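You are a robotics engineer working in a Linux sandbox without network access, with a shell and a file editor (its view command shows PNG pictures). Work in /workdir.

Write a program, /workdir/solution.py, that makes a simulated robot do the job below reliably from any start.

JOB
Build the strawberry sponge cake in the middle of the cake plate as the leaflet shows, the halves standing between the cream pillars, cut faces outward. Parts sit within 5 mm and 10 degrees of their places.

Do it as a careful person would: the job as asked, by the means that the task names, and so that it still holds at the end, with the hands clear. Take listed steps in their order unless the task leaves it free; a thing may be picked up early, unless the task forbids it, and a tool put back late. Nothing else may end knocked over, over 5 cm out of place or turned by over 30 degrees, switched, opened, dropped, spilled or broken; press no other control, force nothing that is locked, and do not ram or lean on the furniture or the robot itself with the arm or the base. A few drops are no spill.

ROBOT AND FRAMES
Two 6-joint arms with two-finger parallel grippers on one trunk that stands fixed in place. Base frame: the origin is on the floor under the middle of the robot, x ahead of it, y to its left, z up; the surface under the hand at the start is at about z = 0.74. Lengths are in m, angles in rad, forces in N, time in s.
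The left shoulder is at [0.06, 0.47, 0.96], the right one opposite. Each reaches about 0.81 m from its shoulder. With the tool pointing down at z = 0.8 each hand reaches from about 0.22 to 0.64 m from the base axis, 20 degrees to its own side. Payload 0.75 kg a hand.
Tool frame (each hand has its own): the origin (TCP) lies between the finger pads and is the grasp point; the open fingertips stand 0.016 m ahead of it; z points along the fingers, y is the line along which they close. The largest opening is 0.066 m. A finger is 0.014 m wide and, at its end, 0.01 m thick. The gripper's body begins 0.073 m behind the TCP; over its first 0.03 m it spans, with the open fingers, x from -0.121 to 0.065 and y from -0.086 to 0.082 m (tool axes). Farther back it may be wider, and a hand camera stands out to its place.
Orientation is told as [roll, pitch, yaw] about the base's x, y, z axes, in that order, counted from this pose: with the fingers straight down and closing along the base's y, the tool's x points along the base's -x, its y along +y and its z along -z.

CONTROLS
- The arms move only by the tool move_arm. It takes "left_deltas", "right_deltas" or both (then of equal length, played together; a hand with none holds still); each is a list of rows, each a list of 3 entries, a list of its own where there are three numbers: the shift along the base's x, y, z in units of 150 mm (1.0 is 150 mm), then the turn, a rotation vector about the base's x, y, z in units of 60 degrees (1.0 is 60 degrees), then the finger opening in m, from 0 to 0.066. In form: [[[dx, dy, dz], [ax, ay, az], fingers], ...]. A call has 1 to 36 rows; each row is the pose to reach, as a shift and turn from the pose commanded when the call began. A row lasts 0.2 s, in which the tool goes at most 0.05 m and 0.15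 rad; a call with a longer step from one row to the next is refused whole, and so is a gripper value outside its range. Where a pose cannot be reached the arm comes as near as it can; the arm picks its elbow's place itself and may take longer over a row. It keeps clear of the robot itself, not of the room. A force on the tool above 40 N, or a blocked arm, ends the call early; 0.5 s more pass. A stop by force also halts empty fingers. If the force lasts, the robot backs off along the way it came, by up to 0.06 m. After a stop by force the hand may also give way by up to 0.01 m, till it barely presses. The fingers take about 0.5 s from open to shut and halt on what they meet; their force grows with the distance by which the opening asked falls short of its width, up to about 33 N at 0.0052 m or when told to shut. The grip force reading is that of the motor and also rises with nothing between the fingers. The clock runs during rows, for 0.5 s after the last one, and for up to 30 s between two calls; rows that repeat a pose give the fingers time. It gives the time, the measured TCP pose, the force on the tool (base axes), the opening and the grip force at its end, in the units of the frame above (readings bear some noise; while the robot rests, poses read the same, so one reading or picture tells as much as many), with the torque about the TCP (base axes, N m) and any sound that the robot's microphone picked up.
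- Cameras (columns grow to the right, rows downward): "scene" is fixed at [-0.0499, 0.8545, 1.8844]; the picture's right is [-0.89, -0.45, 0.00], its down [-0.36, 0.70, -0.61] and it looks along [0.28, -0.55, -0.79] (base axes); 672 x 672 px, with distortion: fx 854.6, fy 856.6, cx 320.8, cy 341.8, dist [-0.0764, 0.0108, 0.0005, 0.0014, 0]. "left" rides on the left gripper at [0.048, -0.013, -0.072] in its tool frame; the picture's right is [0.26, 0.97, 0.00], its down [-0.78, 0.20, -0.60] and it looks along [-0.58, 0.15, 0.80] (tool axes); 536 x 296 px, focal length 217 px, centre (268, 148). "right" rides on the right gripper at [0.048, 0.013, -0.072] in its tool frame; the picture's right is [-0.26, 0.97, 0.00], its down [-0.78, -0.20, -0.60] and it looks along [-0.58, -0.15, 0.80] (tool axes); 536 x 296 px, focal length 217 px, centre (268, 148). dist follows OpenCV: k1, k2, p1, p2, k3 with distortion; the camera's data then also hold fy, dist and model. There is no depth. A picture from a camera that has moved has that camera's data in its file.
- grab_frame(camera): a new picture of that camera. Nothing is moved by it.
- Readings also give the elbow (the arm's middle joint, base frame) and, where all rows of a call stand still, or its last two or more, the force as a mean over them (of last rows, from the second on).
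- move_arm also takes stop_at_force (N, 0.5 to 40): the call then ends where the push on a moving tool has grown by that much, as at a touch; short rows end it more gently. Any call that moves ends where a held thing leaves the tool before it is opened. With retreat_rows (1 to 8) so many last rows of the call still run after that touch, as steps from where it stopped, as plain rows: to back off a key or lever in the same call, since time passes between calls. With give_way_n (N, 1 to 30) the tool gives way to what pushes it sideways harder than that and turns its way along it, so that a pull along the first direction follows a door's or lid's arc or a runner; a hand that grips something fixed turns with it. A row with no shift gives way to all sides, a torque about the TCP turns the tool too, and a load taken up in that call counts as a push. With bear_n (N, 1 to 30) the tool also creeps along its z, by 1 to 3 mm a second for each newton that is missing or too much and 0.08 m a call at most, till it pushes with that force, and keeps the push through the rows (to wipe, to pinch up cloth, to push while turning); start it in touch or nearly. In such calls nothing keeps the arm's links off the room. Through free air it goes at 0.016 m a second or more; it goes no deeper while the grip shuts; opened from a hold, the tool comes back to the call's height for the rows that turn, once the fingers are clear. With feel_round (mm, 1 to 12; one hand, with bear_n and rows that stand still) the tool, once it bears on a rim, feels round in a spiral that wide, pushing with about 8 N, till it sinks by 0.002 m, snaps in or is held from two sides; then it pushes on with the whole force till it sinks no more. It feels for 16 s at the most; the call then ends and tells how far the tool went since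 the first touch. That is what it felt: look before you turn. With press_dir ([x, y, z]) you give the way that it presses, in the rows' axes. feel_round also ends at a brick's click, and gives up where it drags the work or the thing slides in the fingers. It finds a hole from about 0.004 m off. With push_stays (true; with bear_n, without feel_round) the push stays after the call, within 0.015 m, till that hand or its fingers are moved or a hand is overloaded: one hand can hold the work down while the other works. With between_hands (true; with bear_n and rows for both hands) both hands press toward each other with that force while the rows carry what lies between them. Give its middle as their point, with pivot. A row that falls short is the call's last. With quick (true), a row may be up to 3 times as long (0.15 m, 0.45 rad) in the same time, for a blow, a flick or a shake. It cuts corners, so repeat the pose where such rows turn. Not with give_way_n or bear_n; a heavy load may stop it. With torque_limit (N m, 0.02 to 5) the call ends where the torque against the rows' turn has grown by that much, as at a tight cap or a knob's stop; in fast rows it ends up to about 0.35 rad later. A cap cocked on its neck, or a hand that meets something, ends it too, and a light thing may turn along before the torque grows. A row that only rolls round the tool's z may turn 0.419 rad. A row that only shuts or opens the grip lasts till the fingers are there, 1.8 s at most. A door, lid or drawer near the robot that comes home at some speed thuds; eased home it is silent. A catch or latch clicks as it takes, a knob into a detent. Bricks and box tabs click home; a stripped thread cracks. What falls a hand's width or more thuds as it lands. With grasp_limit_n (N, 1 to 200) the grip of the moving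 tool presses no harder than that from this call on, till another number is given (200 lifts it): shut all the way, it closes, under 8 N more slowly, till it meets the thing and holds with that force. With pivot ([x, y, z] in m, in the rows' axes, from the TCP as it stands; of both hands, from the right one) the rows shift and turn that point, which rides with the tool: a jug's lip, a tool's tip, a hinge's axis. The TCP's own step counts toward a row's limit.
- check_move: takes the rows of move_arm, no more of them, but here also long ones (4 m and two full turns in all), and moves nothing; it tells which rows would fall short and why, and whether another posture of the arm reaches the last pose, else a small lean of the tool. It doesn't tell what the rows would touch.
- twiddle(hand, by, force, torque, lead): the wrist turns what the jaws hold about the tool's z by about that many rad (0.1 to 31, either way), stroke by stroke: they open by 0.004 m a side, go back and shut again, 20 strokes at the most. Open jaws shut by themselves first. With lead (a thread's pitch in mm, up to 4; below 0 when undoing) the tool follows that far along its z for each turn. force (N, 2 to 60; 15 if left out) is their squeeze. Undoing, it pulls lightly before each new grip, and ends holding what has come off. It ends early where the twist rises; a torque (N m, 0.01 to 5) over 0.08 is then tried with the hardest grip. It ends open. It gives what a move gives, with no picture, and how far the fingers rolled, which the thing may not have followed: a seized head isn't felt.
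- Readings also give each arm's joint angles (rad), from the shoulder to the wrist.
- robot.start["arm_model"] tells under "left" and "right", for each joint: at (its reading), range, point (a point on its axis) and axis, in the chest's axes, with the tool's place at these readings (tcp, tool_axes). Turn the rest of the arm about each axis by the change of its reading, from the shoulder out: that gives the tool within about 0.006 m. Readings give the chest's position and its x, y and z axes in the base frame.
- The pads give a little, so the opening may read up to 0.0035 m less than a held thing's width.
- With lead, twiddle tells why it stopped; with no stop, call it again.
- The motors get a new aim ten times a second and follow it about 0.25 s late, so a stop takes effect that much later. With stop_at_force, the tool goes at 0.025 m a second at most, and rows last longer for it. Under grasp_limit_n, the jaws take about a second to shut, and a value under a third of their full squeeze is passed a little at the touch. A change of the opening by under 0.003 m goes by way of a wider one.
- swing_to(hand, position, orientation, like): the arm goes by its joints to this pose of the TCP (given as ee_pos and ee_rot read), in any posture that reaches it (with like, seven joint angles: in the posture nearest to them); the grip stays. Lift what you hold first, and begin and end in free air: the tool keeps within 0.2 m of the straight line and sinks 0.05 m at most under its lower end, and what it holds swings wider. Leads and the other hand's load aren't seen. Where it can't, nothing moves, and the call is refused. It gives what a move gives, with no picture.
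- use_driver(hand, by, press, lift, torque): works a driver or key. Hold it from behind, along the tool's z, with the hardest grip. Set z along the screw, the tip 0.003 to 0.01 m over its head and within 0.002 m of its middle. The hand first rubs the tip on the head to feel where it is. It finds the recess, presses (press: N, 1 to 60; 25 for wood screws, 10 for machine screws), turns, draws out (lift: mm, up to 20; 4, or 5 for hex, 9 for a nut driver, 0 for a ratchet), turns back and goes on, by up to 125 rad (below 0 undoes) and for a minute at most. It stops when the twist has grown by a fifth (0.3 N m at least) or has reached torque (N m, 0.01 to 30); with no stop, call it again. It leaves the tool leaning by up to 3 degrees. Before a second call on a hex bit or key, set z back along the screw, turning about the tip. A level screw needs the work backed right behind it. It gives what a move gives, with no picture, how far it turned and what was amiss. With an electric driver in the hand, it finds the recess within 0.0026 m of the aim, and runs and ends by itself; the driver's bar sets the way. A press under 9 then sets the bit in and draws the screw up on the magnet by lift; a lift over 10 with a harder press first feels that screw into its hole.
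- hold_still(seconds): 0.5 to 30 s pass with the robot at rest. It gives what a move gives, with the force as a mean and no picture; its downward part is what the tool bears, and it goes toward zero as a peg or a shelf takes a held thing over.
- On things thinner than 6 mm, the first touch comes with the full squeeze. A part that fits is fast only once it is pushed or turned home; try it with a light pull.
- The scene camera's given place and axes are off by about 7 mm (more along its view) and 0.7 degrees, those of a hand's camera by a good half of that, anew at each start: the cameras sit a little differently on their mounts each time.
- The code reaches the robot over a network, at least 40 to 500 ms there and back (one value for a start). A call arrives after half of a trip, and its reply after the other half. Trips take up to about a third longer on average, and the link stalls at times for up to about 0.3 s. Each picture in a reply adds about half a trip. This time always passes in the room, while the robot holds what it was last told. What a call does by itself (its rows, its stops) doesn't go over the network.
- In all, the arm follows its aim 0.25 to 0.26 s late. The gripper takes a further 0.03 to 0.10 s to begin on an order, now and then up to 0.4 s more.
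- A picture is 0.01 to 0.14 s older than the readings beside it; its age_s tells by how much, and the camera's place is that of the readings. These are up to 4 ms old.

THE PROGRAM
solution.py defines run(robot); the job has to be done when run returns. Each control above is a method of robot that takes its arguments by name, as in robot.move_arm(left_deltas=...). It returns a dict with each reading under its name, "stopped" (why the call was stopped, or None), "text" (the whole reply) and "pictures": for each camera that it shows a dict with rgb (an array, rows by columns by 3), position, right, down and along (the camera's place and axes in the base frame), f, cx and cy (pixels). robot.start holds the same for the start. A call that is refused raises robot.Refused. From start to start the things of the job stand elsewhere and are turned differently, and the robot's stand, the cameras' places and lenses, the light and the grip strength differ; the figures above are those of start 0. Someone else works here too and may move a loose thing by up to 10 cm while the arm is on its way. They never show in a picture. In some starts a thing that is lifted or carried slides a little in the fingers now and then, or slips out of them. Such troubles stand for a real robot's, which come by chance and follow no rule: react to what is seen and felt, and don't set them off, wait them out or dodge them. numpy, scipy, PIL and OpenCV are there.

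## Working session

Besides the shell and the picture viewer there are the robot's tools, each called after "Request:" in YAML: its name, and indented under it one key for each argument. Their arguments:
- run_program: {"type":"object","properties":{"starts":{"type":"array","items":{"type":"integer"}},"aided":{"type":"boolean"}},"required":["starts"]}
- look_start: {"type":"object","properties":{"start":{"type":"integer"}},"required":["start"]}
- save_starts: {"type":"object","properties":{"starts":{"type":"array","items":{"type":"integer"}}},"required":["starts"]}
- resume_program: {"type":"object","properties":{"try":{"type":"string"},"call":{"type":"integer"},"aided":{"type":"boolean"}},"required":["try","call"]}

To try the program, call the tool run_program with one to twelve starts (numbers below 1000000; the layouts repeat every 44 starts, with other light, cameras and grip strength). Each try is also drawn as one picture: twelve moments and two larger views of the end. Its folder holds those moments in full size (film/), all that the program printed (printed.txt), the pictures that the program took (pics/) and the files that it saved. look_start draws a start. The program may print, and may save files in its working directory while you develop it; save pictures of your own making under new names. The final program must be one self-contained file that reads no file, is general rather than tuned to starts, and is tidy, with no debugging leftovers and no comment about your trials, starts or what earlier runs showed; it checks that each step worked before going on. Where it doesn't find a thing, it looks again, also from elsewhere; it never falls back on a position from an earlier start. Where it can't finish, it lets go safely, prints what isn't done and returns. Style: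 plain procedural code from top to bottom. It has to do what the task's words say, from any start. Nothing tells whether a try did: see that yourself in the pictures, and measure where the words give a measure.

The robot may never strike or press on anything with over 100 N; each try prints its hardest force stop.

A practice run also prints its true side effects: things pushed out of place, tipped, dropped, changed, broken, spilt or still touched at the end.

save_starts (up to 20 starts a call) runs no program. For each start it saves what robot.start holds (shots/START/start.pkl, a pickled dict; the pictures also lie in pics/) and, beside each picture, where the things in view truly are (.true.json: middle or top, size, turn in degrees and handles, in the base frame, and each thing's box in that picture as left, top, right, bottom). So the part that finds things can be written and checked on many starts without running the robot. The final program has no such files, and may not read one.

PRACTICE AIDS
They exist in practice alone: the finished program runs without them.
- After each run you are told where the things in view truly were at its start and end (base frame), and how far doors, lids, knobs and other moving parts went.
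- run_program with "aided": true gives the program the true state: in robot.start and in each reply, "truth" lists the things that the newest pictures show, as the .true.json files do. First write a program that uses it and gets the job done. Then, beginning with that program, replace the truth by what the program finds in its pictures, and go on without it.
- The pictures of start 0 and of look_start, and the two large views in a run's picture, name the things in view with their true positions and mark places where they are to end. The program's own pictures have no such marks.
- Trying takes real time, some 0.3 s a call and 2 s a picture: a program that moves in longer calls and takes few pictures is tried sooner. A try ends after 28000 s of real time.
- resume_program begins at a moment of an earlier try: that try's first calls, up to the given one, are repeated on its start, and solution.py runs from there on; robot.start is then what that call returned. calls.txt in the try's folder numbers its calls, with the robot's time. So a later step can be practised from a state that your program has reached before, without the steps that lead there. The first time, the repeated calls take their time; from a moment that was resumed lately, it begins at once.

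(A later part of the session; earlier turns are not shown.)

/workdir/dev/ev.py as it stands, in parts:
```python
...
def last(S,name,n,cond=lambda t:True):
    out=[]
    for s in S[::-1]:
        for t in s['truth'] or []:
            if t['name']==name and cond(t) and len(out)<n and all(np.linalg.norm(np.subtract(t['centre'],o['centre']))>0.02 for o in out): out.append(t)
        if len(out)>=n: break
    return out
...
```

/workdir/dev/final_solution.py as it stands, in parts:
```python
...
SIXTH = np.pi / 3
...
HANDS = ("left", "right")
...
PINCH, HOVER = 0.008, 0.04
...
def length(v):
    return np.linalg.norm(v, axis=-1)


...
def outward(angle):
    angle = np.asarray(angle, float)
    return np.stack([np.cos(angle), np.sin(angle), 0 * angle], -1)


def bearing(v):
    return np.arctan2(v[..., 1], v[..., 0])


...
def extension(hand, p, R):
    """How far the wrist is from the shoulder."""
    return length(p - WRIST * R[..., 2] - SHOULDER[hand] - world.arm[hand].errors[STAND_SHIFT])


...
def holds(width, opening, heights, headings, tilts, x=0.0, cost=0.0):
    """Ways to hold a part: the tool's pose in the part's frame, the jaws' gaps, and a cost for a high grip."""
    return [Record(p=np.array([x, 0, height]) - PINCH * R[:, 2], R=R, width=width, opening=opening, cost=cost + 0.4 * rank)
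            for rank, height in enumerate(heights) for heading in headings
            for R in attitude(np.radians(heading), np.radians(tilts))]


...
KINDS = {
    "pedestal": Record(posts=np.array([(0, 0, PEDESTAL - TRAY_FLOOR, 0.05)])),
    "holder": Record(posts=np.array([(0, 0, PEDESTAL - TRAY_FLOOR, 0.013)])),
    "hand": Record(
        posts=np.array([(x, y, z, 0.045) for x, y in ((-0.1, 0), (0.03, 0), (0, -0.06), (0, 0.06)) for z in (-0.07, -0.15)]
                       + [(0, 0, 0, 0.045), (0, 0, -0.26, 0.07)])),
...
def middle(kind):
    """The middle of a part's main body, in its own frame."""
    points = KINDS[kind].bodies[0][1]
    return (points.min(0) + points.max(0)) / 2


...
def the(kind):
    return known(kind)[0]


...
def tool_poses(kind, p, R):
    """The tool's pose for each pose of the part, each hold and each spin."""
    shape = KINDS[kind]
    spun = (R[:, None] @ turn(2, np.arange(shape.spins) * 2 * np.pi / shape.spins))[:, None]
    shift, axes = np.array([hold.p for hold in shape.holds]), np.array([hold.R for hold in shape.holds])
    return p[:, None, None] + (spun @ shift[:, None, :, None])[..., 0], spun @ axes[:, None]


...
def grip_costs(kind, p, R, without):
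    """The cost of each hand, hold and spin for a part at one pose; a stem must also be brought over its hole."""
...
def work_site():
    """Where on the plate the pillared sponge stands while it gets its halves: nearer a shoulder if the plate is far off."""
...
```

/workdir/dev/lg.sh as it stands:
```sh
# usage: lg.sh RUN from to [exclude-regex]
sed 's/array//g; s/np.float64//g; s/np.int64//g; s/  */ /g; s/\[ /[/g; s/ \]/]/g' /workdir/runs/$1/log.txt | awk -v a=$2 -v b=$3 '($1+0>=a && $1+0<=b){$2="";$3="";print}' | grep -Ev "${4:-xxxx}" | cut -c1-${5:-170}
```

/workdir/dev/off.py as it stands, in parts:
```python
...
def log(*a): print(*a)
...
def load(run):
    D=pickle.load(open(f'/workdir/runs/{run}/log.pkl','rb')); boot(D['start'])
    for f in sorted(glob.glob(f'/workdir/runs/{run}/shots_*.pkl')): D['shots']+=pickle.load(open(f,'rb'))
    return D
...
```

```bash
cd /workdir; cat dev/hook.py | head -70; cat > dev/n14.py <<'EOF'
"""believed against true places of the halves at each review, in the sponge's frame (radial, tangential)"""
exec(open('/workdir/dev/off.py').read())
import re
E=[]
for run in sorted(glob.glob('/workdir/runs/'+sys.argv[1]+'*')):
    name=run.split('/')[-1]
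    times=[float(l.split()[0]) for l in open(run+'/log.txt') if 'in place' in l and "'half'" in l]
    if not times: continue
    D=load(name); S=D['shots']
    for tr in times[:2]:
        i=[k for k,s in enumerate(S) if s['state']['clock']>tr+0.01]
        if not i: continue
        s=S[i[0]]; B=s['things']; pl=[p for k,p,R in B if k=='plate'][0]
        bh=np.array([(p+R@middle('half')-pl)[:2] for k,p,R in B if k=='half'])*1e3
        bs=[(p-pl)[:2]*1e3 for k,p,R in B if k=='pillared sponge'][0]
        H=[];T={}
        for x in S[:i[0]+1][::-1][:16]:
            for t in x['truth'] or []:
                if t['name']=='strawberry half':
                    if all(length(np.array(t['centre'][:2])-h)>0.02 for h in H): H.append(np.array(t['centre'][:2]))
                else: T.setdefault(t['name'],t)
        if len(H)!=6 or 'pillared sponge' not in T: continue
        tp=np.array(T['cake plate']['centre'][:2]); ts=(np.array(T['pillared sponge']['centre'][:2])-tp)*1e3; th=(np.array(H)-tp)*1e3
        yaw=np.radians(T['pillared sponge']['yaw']); row=[]
        Rb=[R for k,p,R in B if k=='pillared sponge'][0]; yb=bearing(Rb[:,0])+SIXTH/2
        for b in bh:
            t=th[length(th-b).argmin()]
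            a=bearing(b-bs); ab=yb+np.round((a-yb)/SIXTH)*SIXTH; gb=bs/2+(70+middle('half')[0]*1e3)*outward(ab)[:2]
            at=yaw+np.round((a-yaw)/SIXTH)*SIXTH; gt=ts/2+61.5*outward(at)[:2]
            M=lambda v,a:np.array([v@outward(a)[:2],v@outward(a+np.pi/2)[:2]])
            eb,et=M(b-gb,ab),M(t-gt,at); E.append(np.r_[eb,et]); row.append('%.1f/%.1f'%(length(eb),length(et)))
        print(name,'%.0f'%tr,'believed/true',' '.join(row))
E=np.array(E); print('believed mean',E[:,:2].mean(0),'sd',E[:,:2].std(0),'true mean',E[:,2:].mean(0),'sd',E[:,2:].std(0),'error sd',(E[:,:2]-E[:,2:]).std(0),'corr',[np.corrcoef(E[:,k],E[:,k+2])[0,1].round(2) for k in (0,1)])
EOF
python3 dev/n14.py '02[56]'
```

```text
# ================= dev hooks
import pickle, time, traceback
np.set_printoptions(precision=1, suppress=True, linewidth=200)
DEV = Record(file=None, shots=[], t0=time.time(), tag='', stages=[], moves=[], fits=[], limit=3200)
def log(*a):
    if DEV.file is None: DEV.file = open('log.txt', 'w')
    print('%6.1f %5.0f %4.0f' % (world.reply['clock'], time.time() - DEV.t0, time.process_time()), *a, file=DEV.file, flush=True)
class Spy:
    def __init__(self, robot): self.r, self.start, self.Refused, self.n = robot, robot.start, robot.Refused, 0
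    def move_arm(self, **k):
        self.n += 1
        if world.reply['clock'] > DEV.limit: raise RuntimeError('dev time limit')
        r = self.r.move_arm(**k)
        if r['stopped'] or not r['text'].startswith('clock'): log('STOPPED', r['stopped'], r['text'].split('clock')[0][:300].replace('\n', ' '))
        for key in r:
            if 'sound' in key and r[key]: log('SOUND', r[key])
        return r
    def grab_frame(self, camera):
        self.n += 1
        r = self.r.grab_frame(camera=camera)
        if camera != 'scene':
            pic = dict(r['pictures'][camera]); pic['rgb'] = cv2.imencode('.png', pic['rgb'])[1]
            DEV.shots.append(dict(hand=camera, pic=pic, truth=r.get('truth'), tag=DEV.tag, call=self.n, state={k: v for k, v in world.reply.items() if k not in ('text', 'pictures', 'truth')},
                                  errors={h: world.arm[h].errors.copy() for h in HANDS}, things=[(t.kind, t.p.copy(), t.R.copy()) for t in world.things]))
        return r
_send = send
def send(hand, poses, **k):
    arm = world.arm[hand]; moving = arm.moving.copy(); r = _send(hand, poses, **k)
    DEV.moves.append(dict(hand=hand, poses=poses, read=read_pose(hand), moving=moving, load=len(arm.load), clock=world.reply['clock'], force=world.reply[hand + '_contact_force'], ran=r, opening=arm.opening, gap=gap(hand), who=traceback.extract_stack()[-3].name + '<' + traceback.extract_stack()[-4].name))
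    return r
def dump():
    start = {k: v for k, v in world.robot.start.items()}
    for k in range(0, len(DEV.shots), 80): pickle.dump(DEV.shots[k:k + 80], open('shots_%02d.pkl' % (k // 80), 'wb'))
    pickle.dump(dict(start=start, shots=[], fits=DEV.fits, moves=DEV.moves, errors={h: world.arm[h].errors for h in HANDS}), open('log.pkl', 'wb'))
def _held(*a): DEV.shots[-1]['held'] = a
def _mark(kind):
    log('MARK', kind, 'call', world.robot.n)
    state = {k: v for k, v in vars(world).items() if k not in ('robot', 'reply')}
    keep = [(t, t.__dict__.pop('views', None)) for t in world.things]
    pickle.dump(state, open('mark_%d.pkl' % world.robot.n, 'wb'))
    for t, v in keep:
        if v is not None: t.views = v
DEV.held, DEV.mark = _held, _mark
025_start147 742 believed/true 2.2/1.8 1.3/1.0 2.0/1.8 0.8/1.8 3.1/4.2 1.3/1.5
025_start176 690 believed/true 2.7/3.0 1.6/1.3 2.8/2.7 1.9/2.3 0.9/2.1 2.0/2.8
025_start184 668 believed/true 2.9/1.8 0.7/2.1 1.3/0.8 3.0/2.0 1.2/1.2 1.8/1.5
025_start190 737 believed/true 0.8/1.8 1.8/1.5 3.2/2.6 2.6/0.8 1.5/1.1 1.3/1.1
025_start199 1216 believed/true 3.3/2.4 0.7/1.1 0.9/0.8 1.6/2.4 0.3/0.5 1.5/1.5
025_start201 787 believed/true 1.4/1.8 1.1/1.0 1.3/0.8 1.8/2.1 0.6/1.0 0.3/0.8
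025_start204 810 believed/true 0.8/0.9 1.9/1.0 0.6/0.8 3.0/4.3 2.9/3.0 1.5/1.7
026_start189 835 believed/true 3.1/1.8 3.5/3.0 1.3/0.7 1.0/1.5 0.8/1.6 1.1/1.2
026_start208 781 believed/true 2.4/0.8 1.2/2.3 1.8/0.3 2.5/2.8 1.3/0.1 1.0/0.7
026_start221 792 believed/true 1.6/1.1 0.9/0.7 2.9/1.9 1.5/1.8 1.2/2.5 1.3/1.3
026_start226 795 believed/true 1.2/1.9 1.6/1.4 2.1/2.5 3.0/3.0 1.5/2.2 2.6/1.5
026_start232 751 believed/true 0.8/0.8 1.6/1.1 1.9/1.9 1.8/2.1 1.3/2.1 1.3/0.8
026_start235 812 believed/true 2.4/1.5 3.1/3.7 0.3/1.1 0.2/0.8 1.2/2.2 1.9/1.1
026_start238 739 believed/true 0.8/0.4 1.4/2.1 1.4/2.1 2.4/2.9 1.5/0.7 2.2/2.8
026_start246 773 believed/true 1.5/0.8 3.1/1.5 1.1/1.4 1.7/0.8 1.5/2.7 2.1/1.5
026_start246 1036 believed/true 2.9/2.9 2.7/2.2 3.0/2.4 0.6/0.8 3.7/3.2 2.4/2.3
believed mean [-0.24 -0.26] sd [1.36 1.31] true mean [ 0.41 -0.21] sd [1.32 1.29] error sd [0.55 0.72] corr [np.float64(0.91), np.float64(0.85)]
```

```bash
cd /workdir; cat runs/025_start189/printed.txt | tail -5 | cut -c1-400; t=$(grep "MARK rose" runs/025_start189/log.txt | head -1 | awk '{print int($1)}'); sh dev/lg.sh 025_start189 $t 3000 "counts|band|toppled|other|review|sight|unturned" 210 | cut -c1-260 | head -60; ls dev/*.py | tr '\n' ' '; cat dev/resume*.py 2>/dev/null
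```

```text
1041.1   examine left pick 0.53 [1.1 -0.2 -0.9] tilt 0
1041.1   OFFSET 0.12
1041.1   MARK rose call 597
1041.1   plan rose right 2.7 [359.7 -148.2 757.4] [457.2 47.4 843.5] None
1054.9   plan rose right 2.7 [359.7 -148.2 757.4] [457.5 46.5 843.5] None
1062.0   examine right rose 0.38 [0.7 0.4 3.4] tilt 87
1062.0   plan rose right 2.4 [359.3 -145.5 761.2] [457.5 46.5 843.5] None
1073.3   confirm 0.37 [0.1 -0.9 0.] 0.0
1075.0   grasp right rose miss [0. -1.2 -69.7] tilt 42 h 52 [-0.9 -0.7 -0.8] [0. -1.2 -41.7]
1076.4   LOST the fingers cannot get round the rose
1076.4   plan rose right 2.5 [359.4 -146.4 761.2] [457.5 46.5 843.5] None
1083.1   examine right rose 0.62 [-1.2 -0.3 -3.8] tilt 89
1083.1   plan rose right 3.1 [359. -148.1 759.] [457.5 46.5 843.5] None
1092.3   confirm 0.20 [-0.1 0. 0.] 0.0
1097.1   grasp right rose miss [0.4 0.8 0.4] tilt 32 h 50 [-0.2 0.4 -1.6] [0.1 0.4 0.2]
1116.4   stem 0.36 was 0.24 2 head [-1.1 0.8 0.6] turn [-2.3 5.1 2.4] tip [-0.9 4. -1.1]
1122.9   put miss [11.6 -14.2 -11.7] gap 40.6 40.6 tilt 55 [0.3 -1.6 0.] [0.4 -0.2 0.7] [-1.1 0.3 -3.1]
1134.3   stem 0.14 was 0.07 2 head [-3.7 -0.5 -3.1] turn [-11.7 -9. 4.7] tip [4.8 -11.2 -0.6]
1134.3   LOST the rose does not go into its place
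1217.8   stock [0, 0, 0, 0]
1217.8   plan rose right 6.7 [423. -272.9 803.2] [398.3 -414.8 765.2] None
1240.2   examine right rose 0.37 [-0.6 0.2 -0.6] tilt 176
1240.2   plan rose right 6.8 [421.4 -269.8 802.5] [398.3 -414.8 765.2] None
1249.8   confirm 0.29 [-0. 0.1 0.] 0.0
1254.6   grasp right rose miss [-0.1 -0.4 0.6] tilt 34 h 39 [0.7 -0.6 1.] [-0. -0.5 -0.5]
1270.3   put miss [-0.8 -0.1 -0.3] gap 40.1 40.1 tilt 63 [-0.3 0.9 0.8] [0.1 0.9 0.1] [0.1 -0.4 -1.6]
1281.3   examine right rose 0.48 [-0.8 3.7 -5.] tilt 79
1281.3   OFFSET 27.16
1281.3   plan rose right 1.0 [396.6 -410.2 753.7] [459.1 38.7 843.5] None
1289.7   plan rose right 1.0 [396.6 -410.2 753.7] [459. 37.7 843.5] None
1296.7   confirm 0.25 [0. 0.2 0.] 0.0
1301.7   grasp right rose miss [-1.2 -2. 0.5] tilt 42 h 52 [0.4 0.2 -0.4] [-0.1 -0.7 -0.6]
1318.2   stem 0.37 was 0.12 2 head [-2.8 0.1 -1.9] turn [-4.5 9.1 -4.] tip [-3.8 -5.3 3.9]
1325.2   put miss [0.3 -0.1 -2.2] gap 39.8 39.7 tilt 47 [-1.7 -1. 4.4] [-0.2 -1.6 -3.7] [1.8 0.5 -0.5]
1335.8   examine right rose 0.55 [-0.4 -2.2 0.8] tilt 0
1335.8   OFFSET 0.15
1335.8   MARK berry call 753
1348.2   examine right berry 0.52 [-0.4 0.3 0.] tilt 0
1354.3   examine right berry 0.42 [0.3 0.9 0.] tilt 0
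1361.0   examine right berry 0.40 [0.6 0.9 0.] tilt 0
1370.1   examine right berry 0.51 [-0.5 1.1 0.] tilt 0
1383.7   examine right berry 0.48 [-1.3 1.5 0.] tilt 0
1393.6   examine right berry 0.40 [-1.4 0.5 0.] tilt 0
1393.6   in place [('berry', ['0.16', '0.29', '0.33', '0.31', '0.53', '0.19']), ('pick', ['0.12']), ('rose', ['0.15'])]
1401.4   END [('half', ([520. , 83.5, 780.]), 30), ('half', ([461.1, 115.7, 780.]), 91), ('half', ([397. , 11.3, 780.]), -151), ('half', ([458.8, -20.6, 780.]), -93), ('half', ([520.5, 12.7, 780.]), -30), ('hal
dev/arm0.py dev/base0.py dev/bundle.py dev/c1.py dev/c2.py dev/c3.py dev/collect.py dev/drop.py dev/e1.py dev/e2.py dev/e3.py dev/e4.py dev/e5.py dev/ed.py dev/ev.py dev/ev2.py dev/f1.py dev/final.py dev/final_solution.py dev/geo.py dev/hook.py dev/i1.py dev/i10.py dev/i11.py dev/i2.py dev/i3.py dev/i4.py dev/i5.py dev/i6.py dev/i7.py dev/i8.py dev/i9.py dev/j1.py dev/j10.py dev/j11.py dev/j12.py dev/j13.py dev/j14.py dev/j15.py dev/j2.py dev/j3.py dev/j4.py dev/j5.py dev/j6.py dev/j7.py dev/j8.py dev/j9.py dev/k1.py dev/k10.py dev/k2.py dev/k3.py dev/k4.py dev/k5.py dev/k6.py dev/k7.py dev/k8.py dev/k9.py dev/kin.py dev/l1.py dev/l2.py dev/l3.py dev/lay.py dev/m1.py dev/mock.py dev/mont.py dev/n1.py dev/n10.py dev/n11.py dev/n12.py dev/n13.py dev/n14.py dev/n2.py dev/n3.py dev/n4.py dev/n5.py dev/n6.py dev/n7.py dev/n8.py dev/n9.py dev/off.py dev/overview.py dev/p1.py dev/p2.py dev/p3.py dev/p4.py dev/p5.py dev/plot.py dev/q1.py dev/q10.py dev/q11.py dev/q2.py dev/q3.py dev/q4.py dev/q5.py dev/q6.py dev/q7.py dev/q8.py dev/q9.py dev/rect.py dev/shots.py dev/simjob.py dev/simmoved.py dev/simplan.py dev/simrose.py dev/story.py dev/t_leaf.py dev/t_rose.py dev/tip.py dev/unused.py dev/wrap.py 
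```

View /workdir/runs/025_start189/film.png

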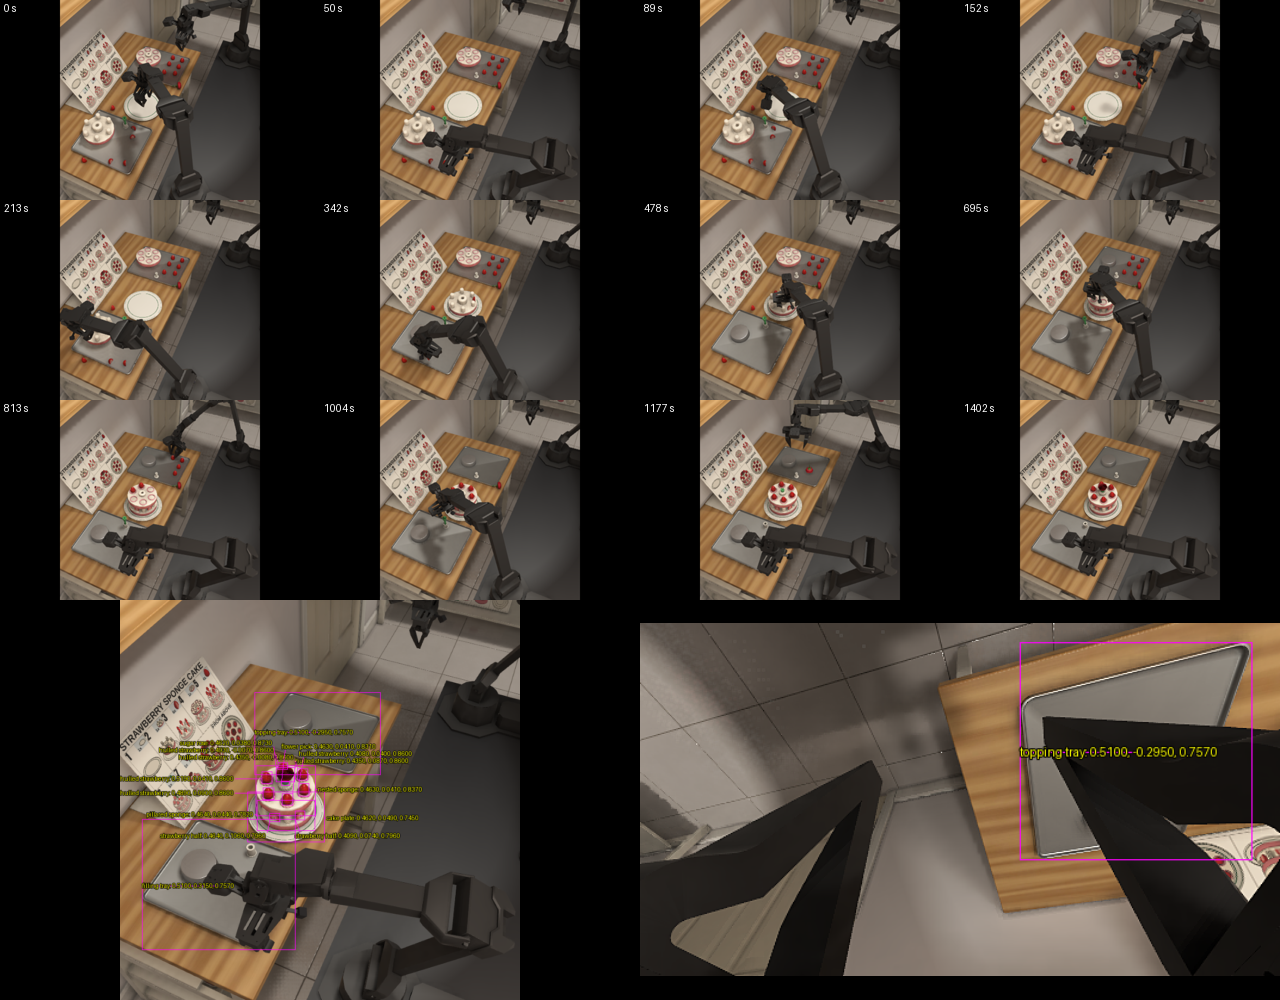

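```bash
cd /workdir; cat > dev/n15.py <<'EOF'
"""true shifts of the sponges after the nested one is in place"""
import glob,pickle,sys,numpy as np
for run in sorted(glob.glob('/workdir/runs/'+sys.argv[1]+'*')):
    S=[]
    for f in sorted(glob.glob(run+'/shots_*.pkl')): S+=pickle.load(open(f,'rb'))
    T={}; last=None; out=[]; tag=''
    for s in S:
        for t in s['truth'] or []: T[t['name']]=np.array(t['centre'][:2])*1e3
        if not all(k in T for k in('cake plate','pillared sponge','nested sponge')): continue
        n,p=T['nested sponge']-T['cake plate'],T['pillared sponge']-T['cake plate']
        if np.linalg.norm(n)>30: continue
        if last is None or np.linalg.norm(n-last[0])>1.5 or np.linalg.norm(p-last[1])>1.5:
            out.append('%s@%.0f n%s p%s'%(s['tag'][:11],s['state']['clock'],n.round().astype(int).tolist(),p.round().astype(int).tolist())); last=n,p
    if len(out)>1: print(run.split('/')[-1],' | '.join(out))
EOF
python3 dev/n15.py '0[12][0-9]' 2>&1 | cut -c1-330 | tail -50; cat dev/t_rose.py
```

```text
017_start47 after neste@762 n[2, -1] p[0, -1] | after neste@803 n[-2, -3] p[0, -1] | after neste@829 n[0, -1] p[0, -1]
017_start56 after neste@708 n[1, -1] p[1, 0] | after pick@1240 n[3, -1] p[1, 0]
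017_start68 after neste@840 n[1, 2] p[3, 1] | after neste@867 n[3, 0] p[3, 1] | after neste@894 n[2, 3] p[3, 1] | after neste@921 n[2, 1] p[3, 1]
017_start69 after neste@869 n[-16, -10] p[1, 1] | after neste@914 n[-3, -1] p[1, 1] | after neste@944 n[2, 0] p[1, 1]
018_start50 after neste@1243 n[0, 3] p[1, 1] | after neste@1270 n[1, 0] p[1, 1]
018_start57 after neste@826 n[2, 0] p[2, 1] | pick@1294 n[2, -2] p[2, 1]
018_start60 after neste@1107 n[1, 0] p[-1, 1] | after neste@1142 n[-2, 2] p[-1, 1]
020_start104 after neste@1016 n[0, -1] p[-1, 1] | after neste@1047 n[0, 1] p[-1, 1]
020_start120 after neste@1269 n[3, 0] p[0, 0] | after neste@1308 n[0, 0] p[0, -1]
020_start98 after neste@766 n[1, -2] p[-1, -1] | after neste@810 n[-1, -1] p[-2, -1]
024_start136 after neste@768 n[4, 3] p[1, 0] | after neste@813 n[0, -1] p[1, 0] | after berry@1378 n[-3, 0] p[1, 0]
024_start138 after neste@1054 n[2, 1] p[2, 0] | after neste@1111 n[0, 0] p[2, 0]
024_start147 after neste@900 n[-19, -10] p[2, 0] | after neste@940 n[3, 1] p[2, 0] | after neste@967 n[0, -1] p[2, 0] | after neste@993 n[6, 2] p[2, 0] | after neste@1020 n[3, 0] p[2, 0] | after pick@1568 n[6, 2] p[3, 1]
024_start153 after neste@915 n[-1, 3] p[1, 1] | after neste@942 n[3, -2] p[1, 1] | after neste@968 n[1, 2] p[1, 1]
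025_start147 after neste@811 n[-18, -11] p[2, 1] | after neste@851 n[3, 1] p[2, 1]
025_start176 after neste@739 n[0, 2] p[1, 1] | after pick@1054 n[0, 0] p[1, 0]
025_start189 after neste@682 n[-1, 0] p[1, 0] | rose held@1126 n[1, -8] p[2, -5]
025_start199 after neste@1255 n[1, -2] p[2, 0] | after neste@1285 n[1, 1] p[2, 0]
025_start201 after neste@844 n[-19, -10] p[0, 1] | after neste@891 n[1, 1] p[1, 1]
025_start204 after neste@863 n[-10, -19] p[2, -1] | after neste@909 n[1, 0] p[2, -1]
026_start189 after neste@676 n[-1, -2] p[1, 0] | nested spon@713 n[-3, -2] p[1, 0] | after neste@863 n[0, 0] p[1, 0]
026_start205 after neste@1124 n[-1, -2] p[0, 0] | after neste@1151 n[1, 0] p[0, 0]
026_start226 after neste@830 n[2, 0] p[2, -1] | after pick@1412 n[5, -1] p[2, -1]
026_start235 after neste@877 n[-16, -12] p[1, 0] | after neste@922 n[2, 1] p[1, 0]
def run(robot):
    wake(robot)
    first_look()
    fetch_rose()
    for kind in ("pillared sponge", "nested sponge", "pick", "rose"):
        build(kind)
    for k in range(2):
        rose = the("rose")
        p, R = resting_places(rose)
        near = np.flatnonzero(np.minimum(*[length((p - SHOULDER[h])[:, :2]) for h in HANDS]) < 0.56)
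        goals = [new_thing("rose", p[k], R[k]) for k in dice.choice(near, 3)]
        for _ in range(6):
            if not on_cake(the("rose")): break
            work(plan([rose], goals), [rose])
        build("rose")
    use(None)
```

```bash
cd /workdir; sed -n 1,92p src/57_find.py; grep -n "def trace" -A42 src/40_camera.py; grep -n "def in_sight" -A16 src/40_camera.py
```

```text
# ---------------------------------------------------------------- knowing where things are

def the(kind):
    return known(kind)[0]


def glimpse(view, thing):
    """The rings or the band of a thing in one picture, traced where they show, even if that is well off; or nothing."""
    seen, _ = find_plate([view], thing.p) if thing.kind == "plate" else find_sponge(thing.kind, [view], thing.p, 0.06)
    for reach in (6, 3):
        sighting = trace(view, seen, reach, 2)
        count, = adjust([sighting], reach / 4)
    sighting.thing = thing
    return [sighting] if count >= 20 else []


def calibrate(views, near):
    """Finds each arm's errors from the plate and the sponges in pictures from many sides; keeps only the plate."""
    things, world.things = [new_thing("plate", np.r_[near[:2], TABLE])] + sponges(), []
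    sightings = [sighting for view in views for thing in things for sighting in glimpse(view, thing)]
    own = np.array([[sighting.view.hand == hand for sighting in sightings] for hand in HANDS])
    log("calibrate", [[sum(s.view.hand == hand and s.thing is t for s in sightings) for t in things] for hand in HANDS])
    if own.sum(1).min() < 6:
        raise Lost("the plate")
    adjust(sightings, 20, HANDS)
    fitting = adjust(sightings, 2, HANDS) / [len(sighting.rays) for sighting in sightings]
    DEV.shares = [np.sort(fitting[o]) for o in own]
    if min(fitting[chosen].mean() for chosen in own) < 0.55:
        raise Lost("the pictures do not agree")
    adjust([trace(view, things[0], 4) for view in views], 1, HANDS)
    world.things = things[:1]


def look_at_sponge(hand, p, without):
    use(hand)
    fingers(hand, WIDEST)
    return look(hand, p + 0.015 * UP, 0.24, CAKE_AIMS, 0.7, without)


def survey(askew):
    """Finds the plate, the sponges and the trays, and calibrates both arms on them; returns the pictures."""
    mid_side = {hand: np.array([0.58, 0.32 * SIDE[hand], PEDESTAL]) for hand in HANDS}
    world.things, world.trays = [], []
    views = overview("left", askew) + overview("right", askew)
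    plate = spot_plate(views, np.array([0.5, 0.0]), 0.24)
    for hand, kind in SPONGES.items():
        sponge, score = find_sponge(kind, [view for view in views if view.hand == hand], mid_side[hand], 0.18)
        if score < 0.015:
            raise Lost("the " + kind)
        world.things.append(sponge)
    world.back = min(sponge.p[0] for sponge in world.things) + 0.09
    for hand, kind in SPONGES.items():
        views += look_all_round(hand, plate, 5) + look_at_sponge(hand, the(kind).p, the(kind))
    calibrate(views, plate)
    for hand, kind in SPONGES.items():
        own = [view for view in views if view.hand == hand]
        world.things.append(find_sponge(kind, own, mid_side[hand], 0.18)[0])
        find_yaw(own[-2:], the(kind))
    for reach in (5, 3, 2):
        counts = adjust([trace(view, thing, reach) for view in views for thing in world.things], reach / 4, HANDS)
    log("survey", counts.reshape(len(views), -1).T, [np.degrees(world.arm[h].errors[:6]) for h in HANDS])
    if counts.reshape(len(views), -1).sum(0).min() < 60:
        raise Lost("the plate or a sponge")
    for hand, kind in SPONGES.items():
        sponge = the(kind)
        tray = find_tray([view for view in views if length(view.p - sponge.p) < 0.5], sponge.p - (0.075, 0, 0), 0.04)
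        world.trays.append(tray)
        for fixture, x, y in (("pedestal", 0.075, 0), ("holder", -0.026, -0.099 * SIDE[hand])):
            world.things.append(new_thing(fixture, np.r_[(tray.p + tray.R @ (x, y, 0))[:2], TRAY_FLOOR]))
    between = np.mean([tray.p for tray in world.trays], 0)
    world.back, world.front = find_wood_end(views, between, 1), find_wood_end(views, between, -1)
    return views


def layers():
    """The plate and the sponges that lie on it, from the bottom up."""
    plate = the("plate")
    return [plate] + [sponge for sponge in sponges() if length((sponge.p - plate.p)[:2]) < 0.065 and not sponge.fallen]


def on_cake(thing):
    return length((centre(thing) - layers()[-1].p)[:2]) < 0.08 and centre(thing)[2] > PLATE_TOP + 0.03


def riders(layer):
    """The small parts that a sponge bears."""
    shifts = [(thing, centre(thing) - layer.p) for thing in world.things if thing.kind in SMALL and "sponge" in layer.kind]
    return [thing for thing, shift in shifts
            if length(shift[:2]) < (0.015 if KINDS[thing.kind].sunk else 0.08) and 0.03 < shift[2] < 0.09]

147:def trace(view, thing, reach, count=None):
148-    """Finds the thing's circles, or the first few, in a picture, at most reach pixels from where they are expected."""
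149-    rays, circles, scales = [], [], []
150-    steps = np.arange(-reach - 6, reach + 6.1, 0.25)
151-    for x, y, z, radius, colour, style in KINDS[thing.kind].circles[:count]:
152-        ring = outward(np.linspace(0, 2 * np.pi, max(12, int(800 * radius)), endpoint=False))
153-        points, out = place(thing.p, thing.R, radius * ring + (x, y, z)), ring @ thing.R.T
154-        pixels = project(view, points)
155-        across = unit(project(view, points + 1e-4 * np.cross(thing.R[:, 2], out)) - pixels)[:, ::-1] * (1, -1)
156-        scale = 1e4 * (across * (project(view, points + 1e-4 * out) - pixels)).sum(-1)
157-        across *= np.sign(scale)[:, None]
158-        profile = sample(view, colour, pixels[:, None] + across[:, None] * steps[:, None])
159-        soft = gaussian_filter1d(profile, 3, axis=1, truncate=2)
160-        if style == "line":
161-            inside, outside = np.roll(soft, 12, 1), np.roll(soft, -12, 1)
162-            response = soft - np.maximum(inside, outside) - np.maximum(0, np.abs(inside - outside) - 0.15)
163-        elif style == "rope":
164-            response = gaussian_filter1d(profile, 8, axis=1, truncate=2) - gaussian_filter1d(profile, 24, axis=1, truncate=1)
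165-        else:
166-            response = (np.roll(soft, 3, 1) - np.roll(soft, -3, 1)) * (-1 if style == "top" else 1)
167-        response = response[:, 24:-24]
168-        best = response.argmax(1)
169-        good = (response.max(1) > 0.04) & (best > 0) & (best < response.shape[1] - 1)
170-        good &= in_sight(view.p, points, posts(without=thing)) & (length(points - view.p) < 0.5)
171-        if style in ("top", "foot"):
172-            good &= (unit(view.p - points) * out).sum(-1) > 0.35
173-        found = pixels + across * steps[24:-24][best, None]
174-        rays.append(np.c_[(found - view.centre) / view.f, np.ones(len(found))][good])
175-        circles.append(np.tile((x, y, z, radius), (good.sum(), 1)))
176-        scales.append(np.abs(scale[good]))
177-    return Record(view=view, thing=thing, rays=np.vstack(rays), circles=np.vstack(circles), scales=np.hstack(scales))
178-
179-
180-def misfit(sighting, camera, pose):
181-    """By how many pixels the traced points miss their circles."""
182-    eye, rays = (camera[0] - pose[0]) @ pose[1], sighting.rays @ camera[1].T @ pose[1]
183-    points = eye + rays * ((sighting.circles[:, 2] - eye[2]) / rays[:, 2])[:, None]
184-    return (length(points[:, :2] - sighting.circles[:, :2]) - sighting.circles[:, 3]) * sighting.scales
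185-
186-
187-def adjust(sightings, tolerance, hands=()):
188-    """Fits the things, and the errors of these hands, to the sightings; returns how many points fit in each."""
189-    things = list({id(s.thing): s.thing for s in sightings}.values())
53:def in_sight(eye, points, obstacles):
54-    """Whether the lines from the eye to the points pass clear of the obstacles' cylinders."""
55-    ray = (eye - points)[..., None, :]
56-    aside, rise = obstacles[:, :2] - points[..., None, :2], obstacles[:, 3] - points[..., None, 2]
57-    share = np.clip((aside * ray[..., :2]).sum(-1) / (length(ray[..., :2]) ** 2 + 1e-9), 0, rise / ray[..., 2])
58-    return ~((length(aside - share[..., None] * ray[..., :2]) < obstacles[:, 2] - 0.002) & (rise > 0.003)).any(-1)
59-
60-
61-def ground_grid(around, reach, step):
62-    x, y = (np.arange(c - r, c + r + step / 2, step) for c, r in zip(around[:2], np.broadcast_to(reach, 2)))
63-    return np.stack(np.broadcast_arrays(x[:, None], y, around[2]), -1)
64-
65-
66-def best_of(candidates, scores):
67-    index = np.unravel_index(np.argmax(scores), scores.shape)
68-    return candidates[index], scores[index]
69-
```

```bash
cd /workdir; cat > dev/q12.py <<'EOF'
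exec(open('/workdir/dev/off.py').read())
D=load('026_start246'); vars(world).update(pickle.load(open('/workdir/runs/026_start246/mark_465.pkl','rb')))
sp=the('pillared sponge'); K=KINDS[sp.kind]
for name,p in (('centre',sp.p),('site',work_site().p)):
    c=grip_costs(sp.kind,p,sp.R,sp); tp,tR=(x[0] for x in tool_poses(sp.kind,p[None],sp.R[None]))
    for h in (0,1):
        o=np.dstack(np.unravel_index(np.argsort(c[h].ravel()),c[h].shape))[0][:8]
        print(name,HANDS[h],' '.join('[%.1f t%.0f h%.0f e%.0f]'%(c[h][i,j],np.degrees(np.arccos(-tR[i,j,2,2])),(K.holds[i].p+PINCH*K.holds[i].R[:,2])[2]*1e3,extension(HANDS[h],tp[i,j],tR[i,j])*1e3) for i,j in o))
EOF
python3 dev/q12.py; cat dev/ed.py; grep -n "def fit_part" -A32 src/50_parts.py
```

```text
centre left [9.6 t45 h55 e578] [18.5 t45 h55 e583] [18.7 t45 h55 e583] [25.7 t45 h55 e586] [28.6 t45 h50 e579] [35.1 t52 h55 e567] [35.3 t52 h55 e567] [36.8 t45 h50 e583]
centre right [1.5 t38 h55 e571] [1.8 t38 h55 e571] [1.8 t38 h55 e569] [2.2 t38 h55 e569] [2.5 t38 h55 e583] [2.7 t38 h55 e583] [3.1 t38 h50 e569] [3.5 t38 h50 e569]
site left [1.9 t38 h55 e566] [2.1 t38 h55 e566] [2.3 t30 h50 e585] [2.4 t30 h55 e585] [2.5 t30 h50 e585] [2.6 t30 h55 e585] [3.3 t38 h50 e566] [3.5 t38 h50 e566]
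site right [0.8 t38 h50 e569] [1.0 t38 h55 e569] [1.1 t38 h50 e569] [1.3 t38 h55 e569] [1.6 t45 h55 e549] [1.7 t38 h55 e564] [1.8 t45 h55 e549] [2.1 t30 h50 e587]
def sub(path, old, new, count=1):
    path=path if path.startswith('/') else '/workdir/src/'+path.replace('.py','')+'.py'
    s=open(path).read(); assert old in s,(path,old); open(path,'w').write(s.replace(old,new,count))
def between(path, a, b, new):
    path=path if path.startswith('/') else '/workdir/src/'+path.replace('.py','')+'.py'
    s=open(path).read(); i=s.index(a); j=s.index(b,i+1) if b else len(s); open(path,'w').write(s[:i]+new+s[j:])
65:def fit_part(kind, views, near, doubt, way, like=np.eye(3), yaw_doubt=np.pi):
66-    """The pose of a part with its middle near a point: "resting" tilted as in like, "leaning" anyhow, or "stuck" in a hole."""
67-    points, leaning = hull(kind) - middle(kind), way == "leaning"
68-
69-    def above_floor(p, R):
70-        return p[..., 2] + (R[..., 2, :] @ points.T).min(-1) - floor_under(p)
71-
72-    def rest(p, R):
73-        return p - above_floor(p, R)[..., None] * UP if way == "resting" else p
74-
75-    def score(p, R, coarseness):
76-        afloat = np.maximum(0, np.abs(above_floor(p, R)) - 0.005) * leaning
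77-        return match(kind, views, rest(p, R), R, coarseness, way == "stuck") - 20 * afloat
78-
79-    free = np.array([1, 1, way != "resting", leaning, leaning, 1])
80-    R = turn(2, yaw_doubt * dice.uniform(-1, 1, 200)) @ like
81-    if leaning:
82-        R = np.vstack([R, turn(2, dice.uniform(-np.pi, np.pi, 200))])
83-        R = np.vstack([Rotation.random(600, dice).as_matrix(), rotation(0.15 * dice.normal(size=(400, 3))) @ R])
84-    p = near + dice.normal(size=(len(R), 3)) * free[:3] * doubt
85-    if leaning:
86-        p -= above_floor(p, R)[:, None] * UP
87-    p, R, best = search(score, p, R, free * ([0.003] * 3 + [0.3] * 3), 12 if leaning else 10)
88-    p = rest(p, R)
89-    if KINDS[kind].spins > 1:
90-        R = turn(2, bearing(R[:, 2])) @ turn(1, np.arccos(min(1, R[2, 2])))
91-    thing = new_thing(kind, p - R @ middle(kind), R)
92-    thing.score = best
93-    return thing
94-
95-
96-def fit_toppled(kind, views, near, doubt):
97-    """The pose of a part that is not upright: lying flat, unless leaning on something fits clearly better."""
```

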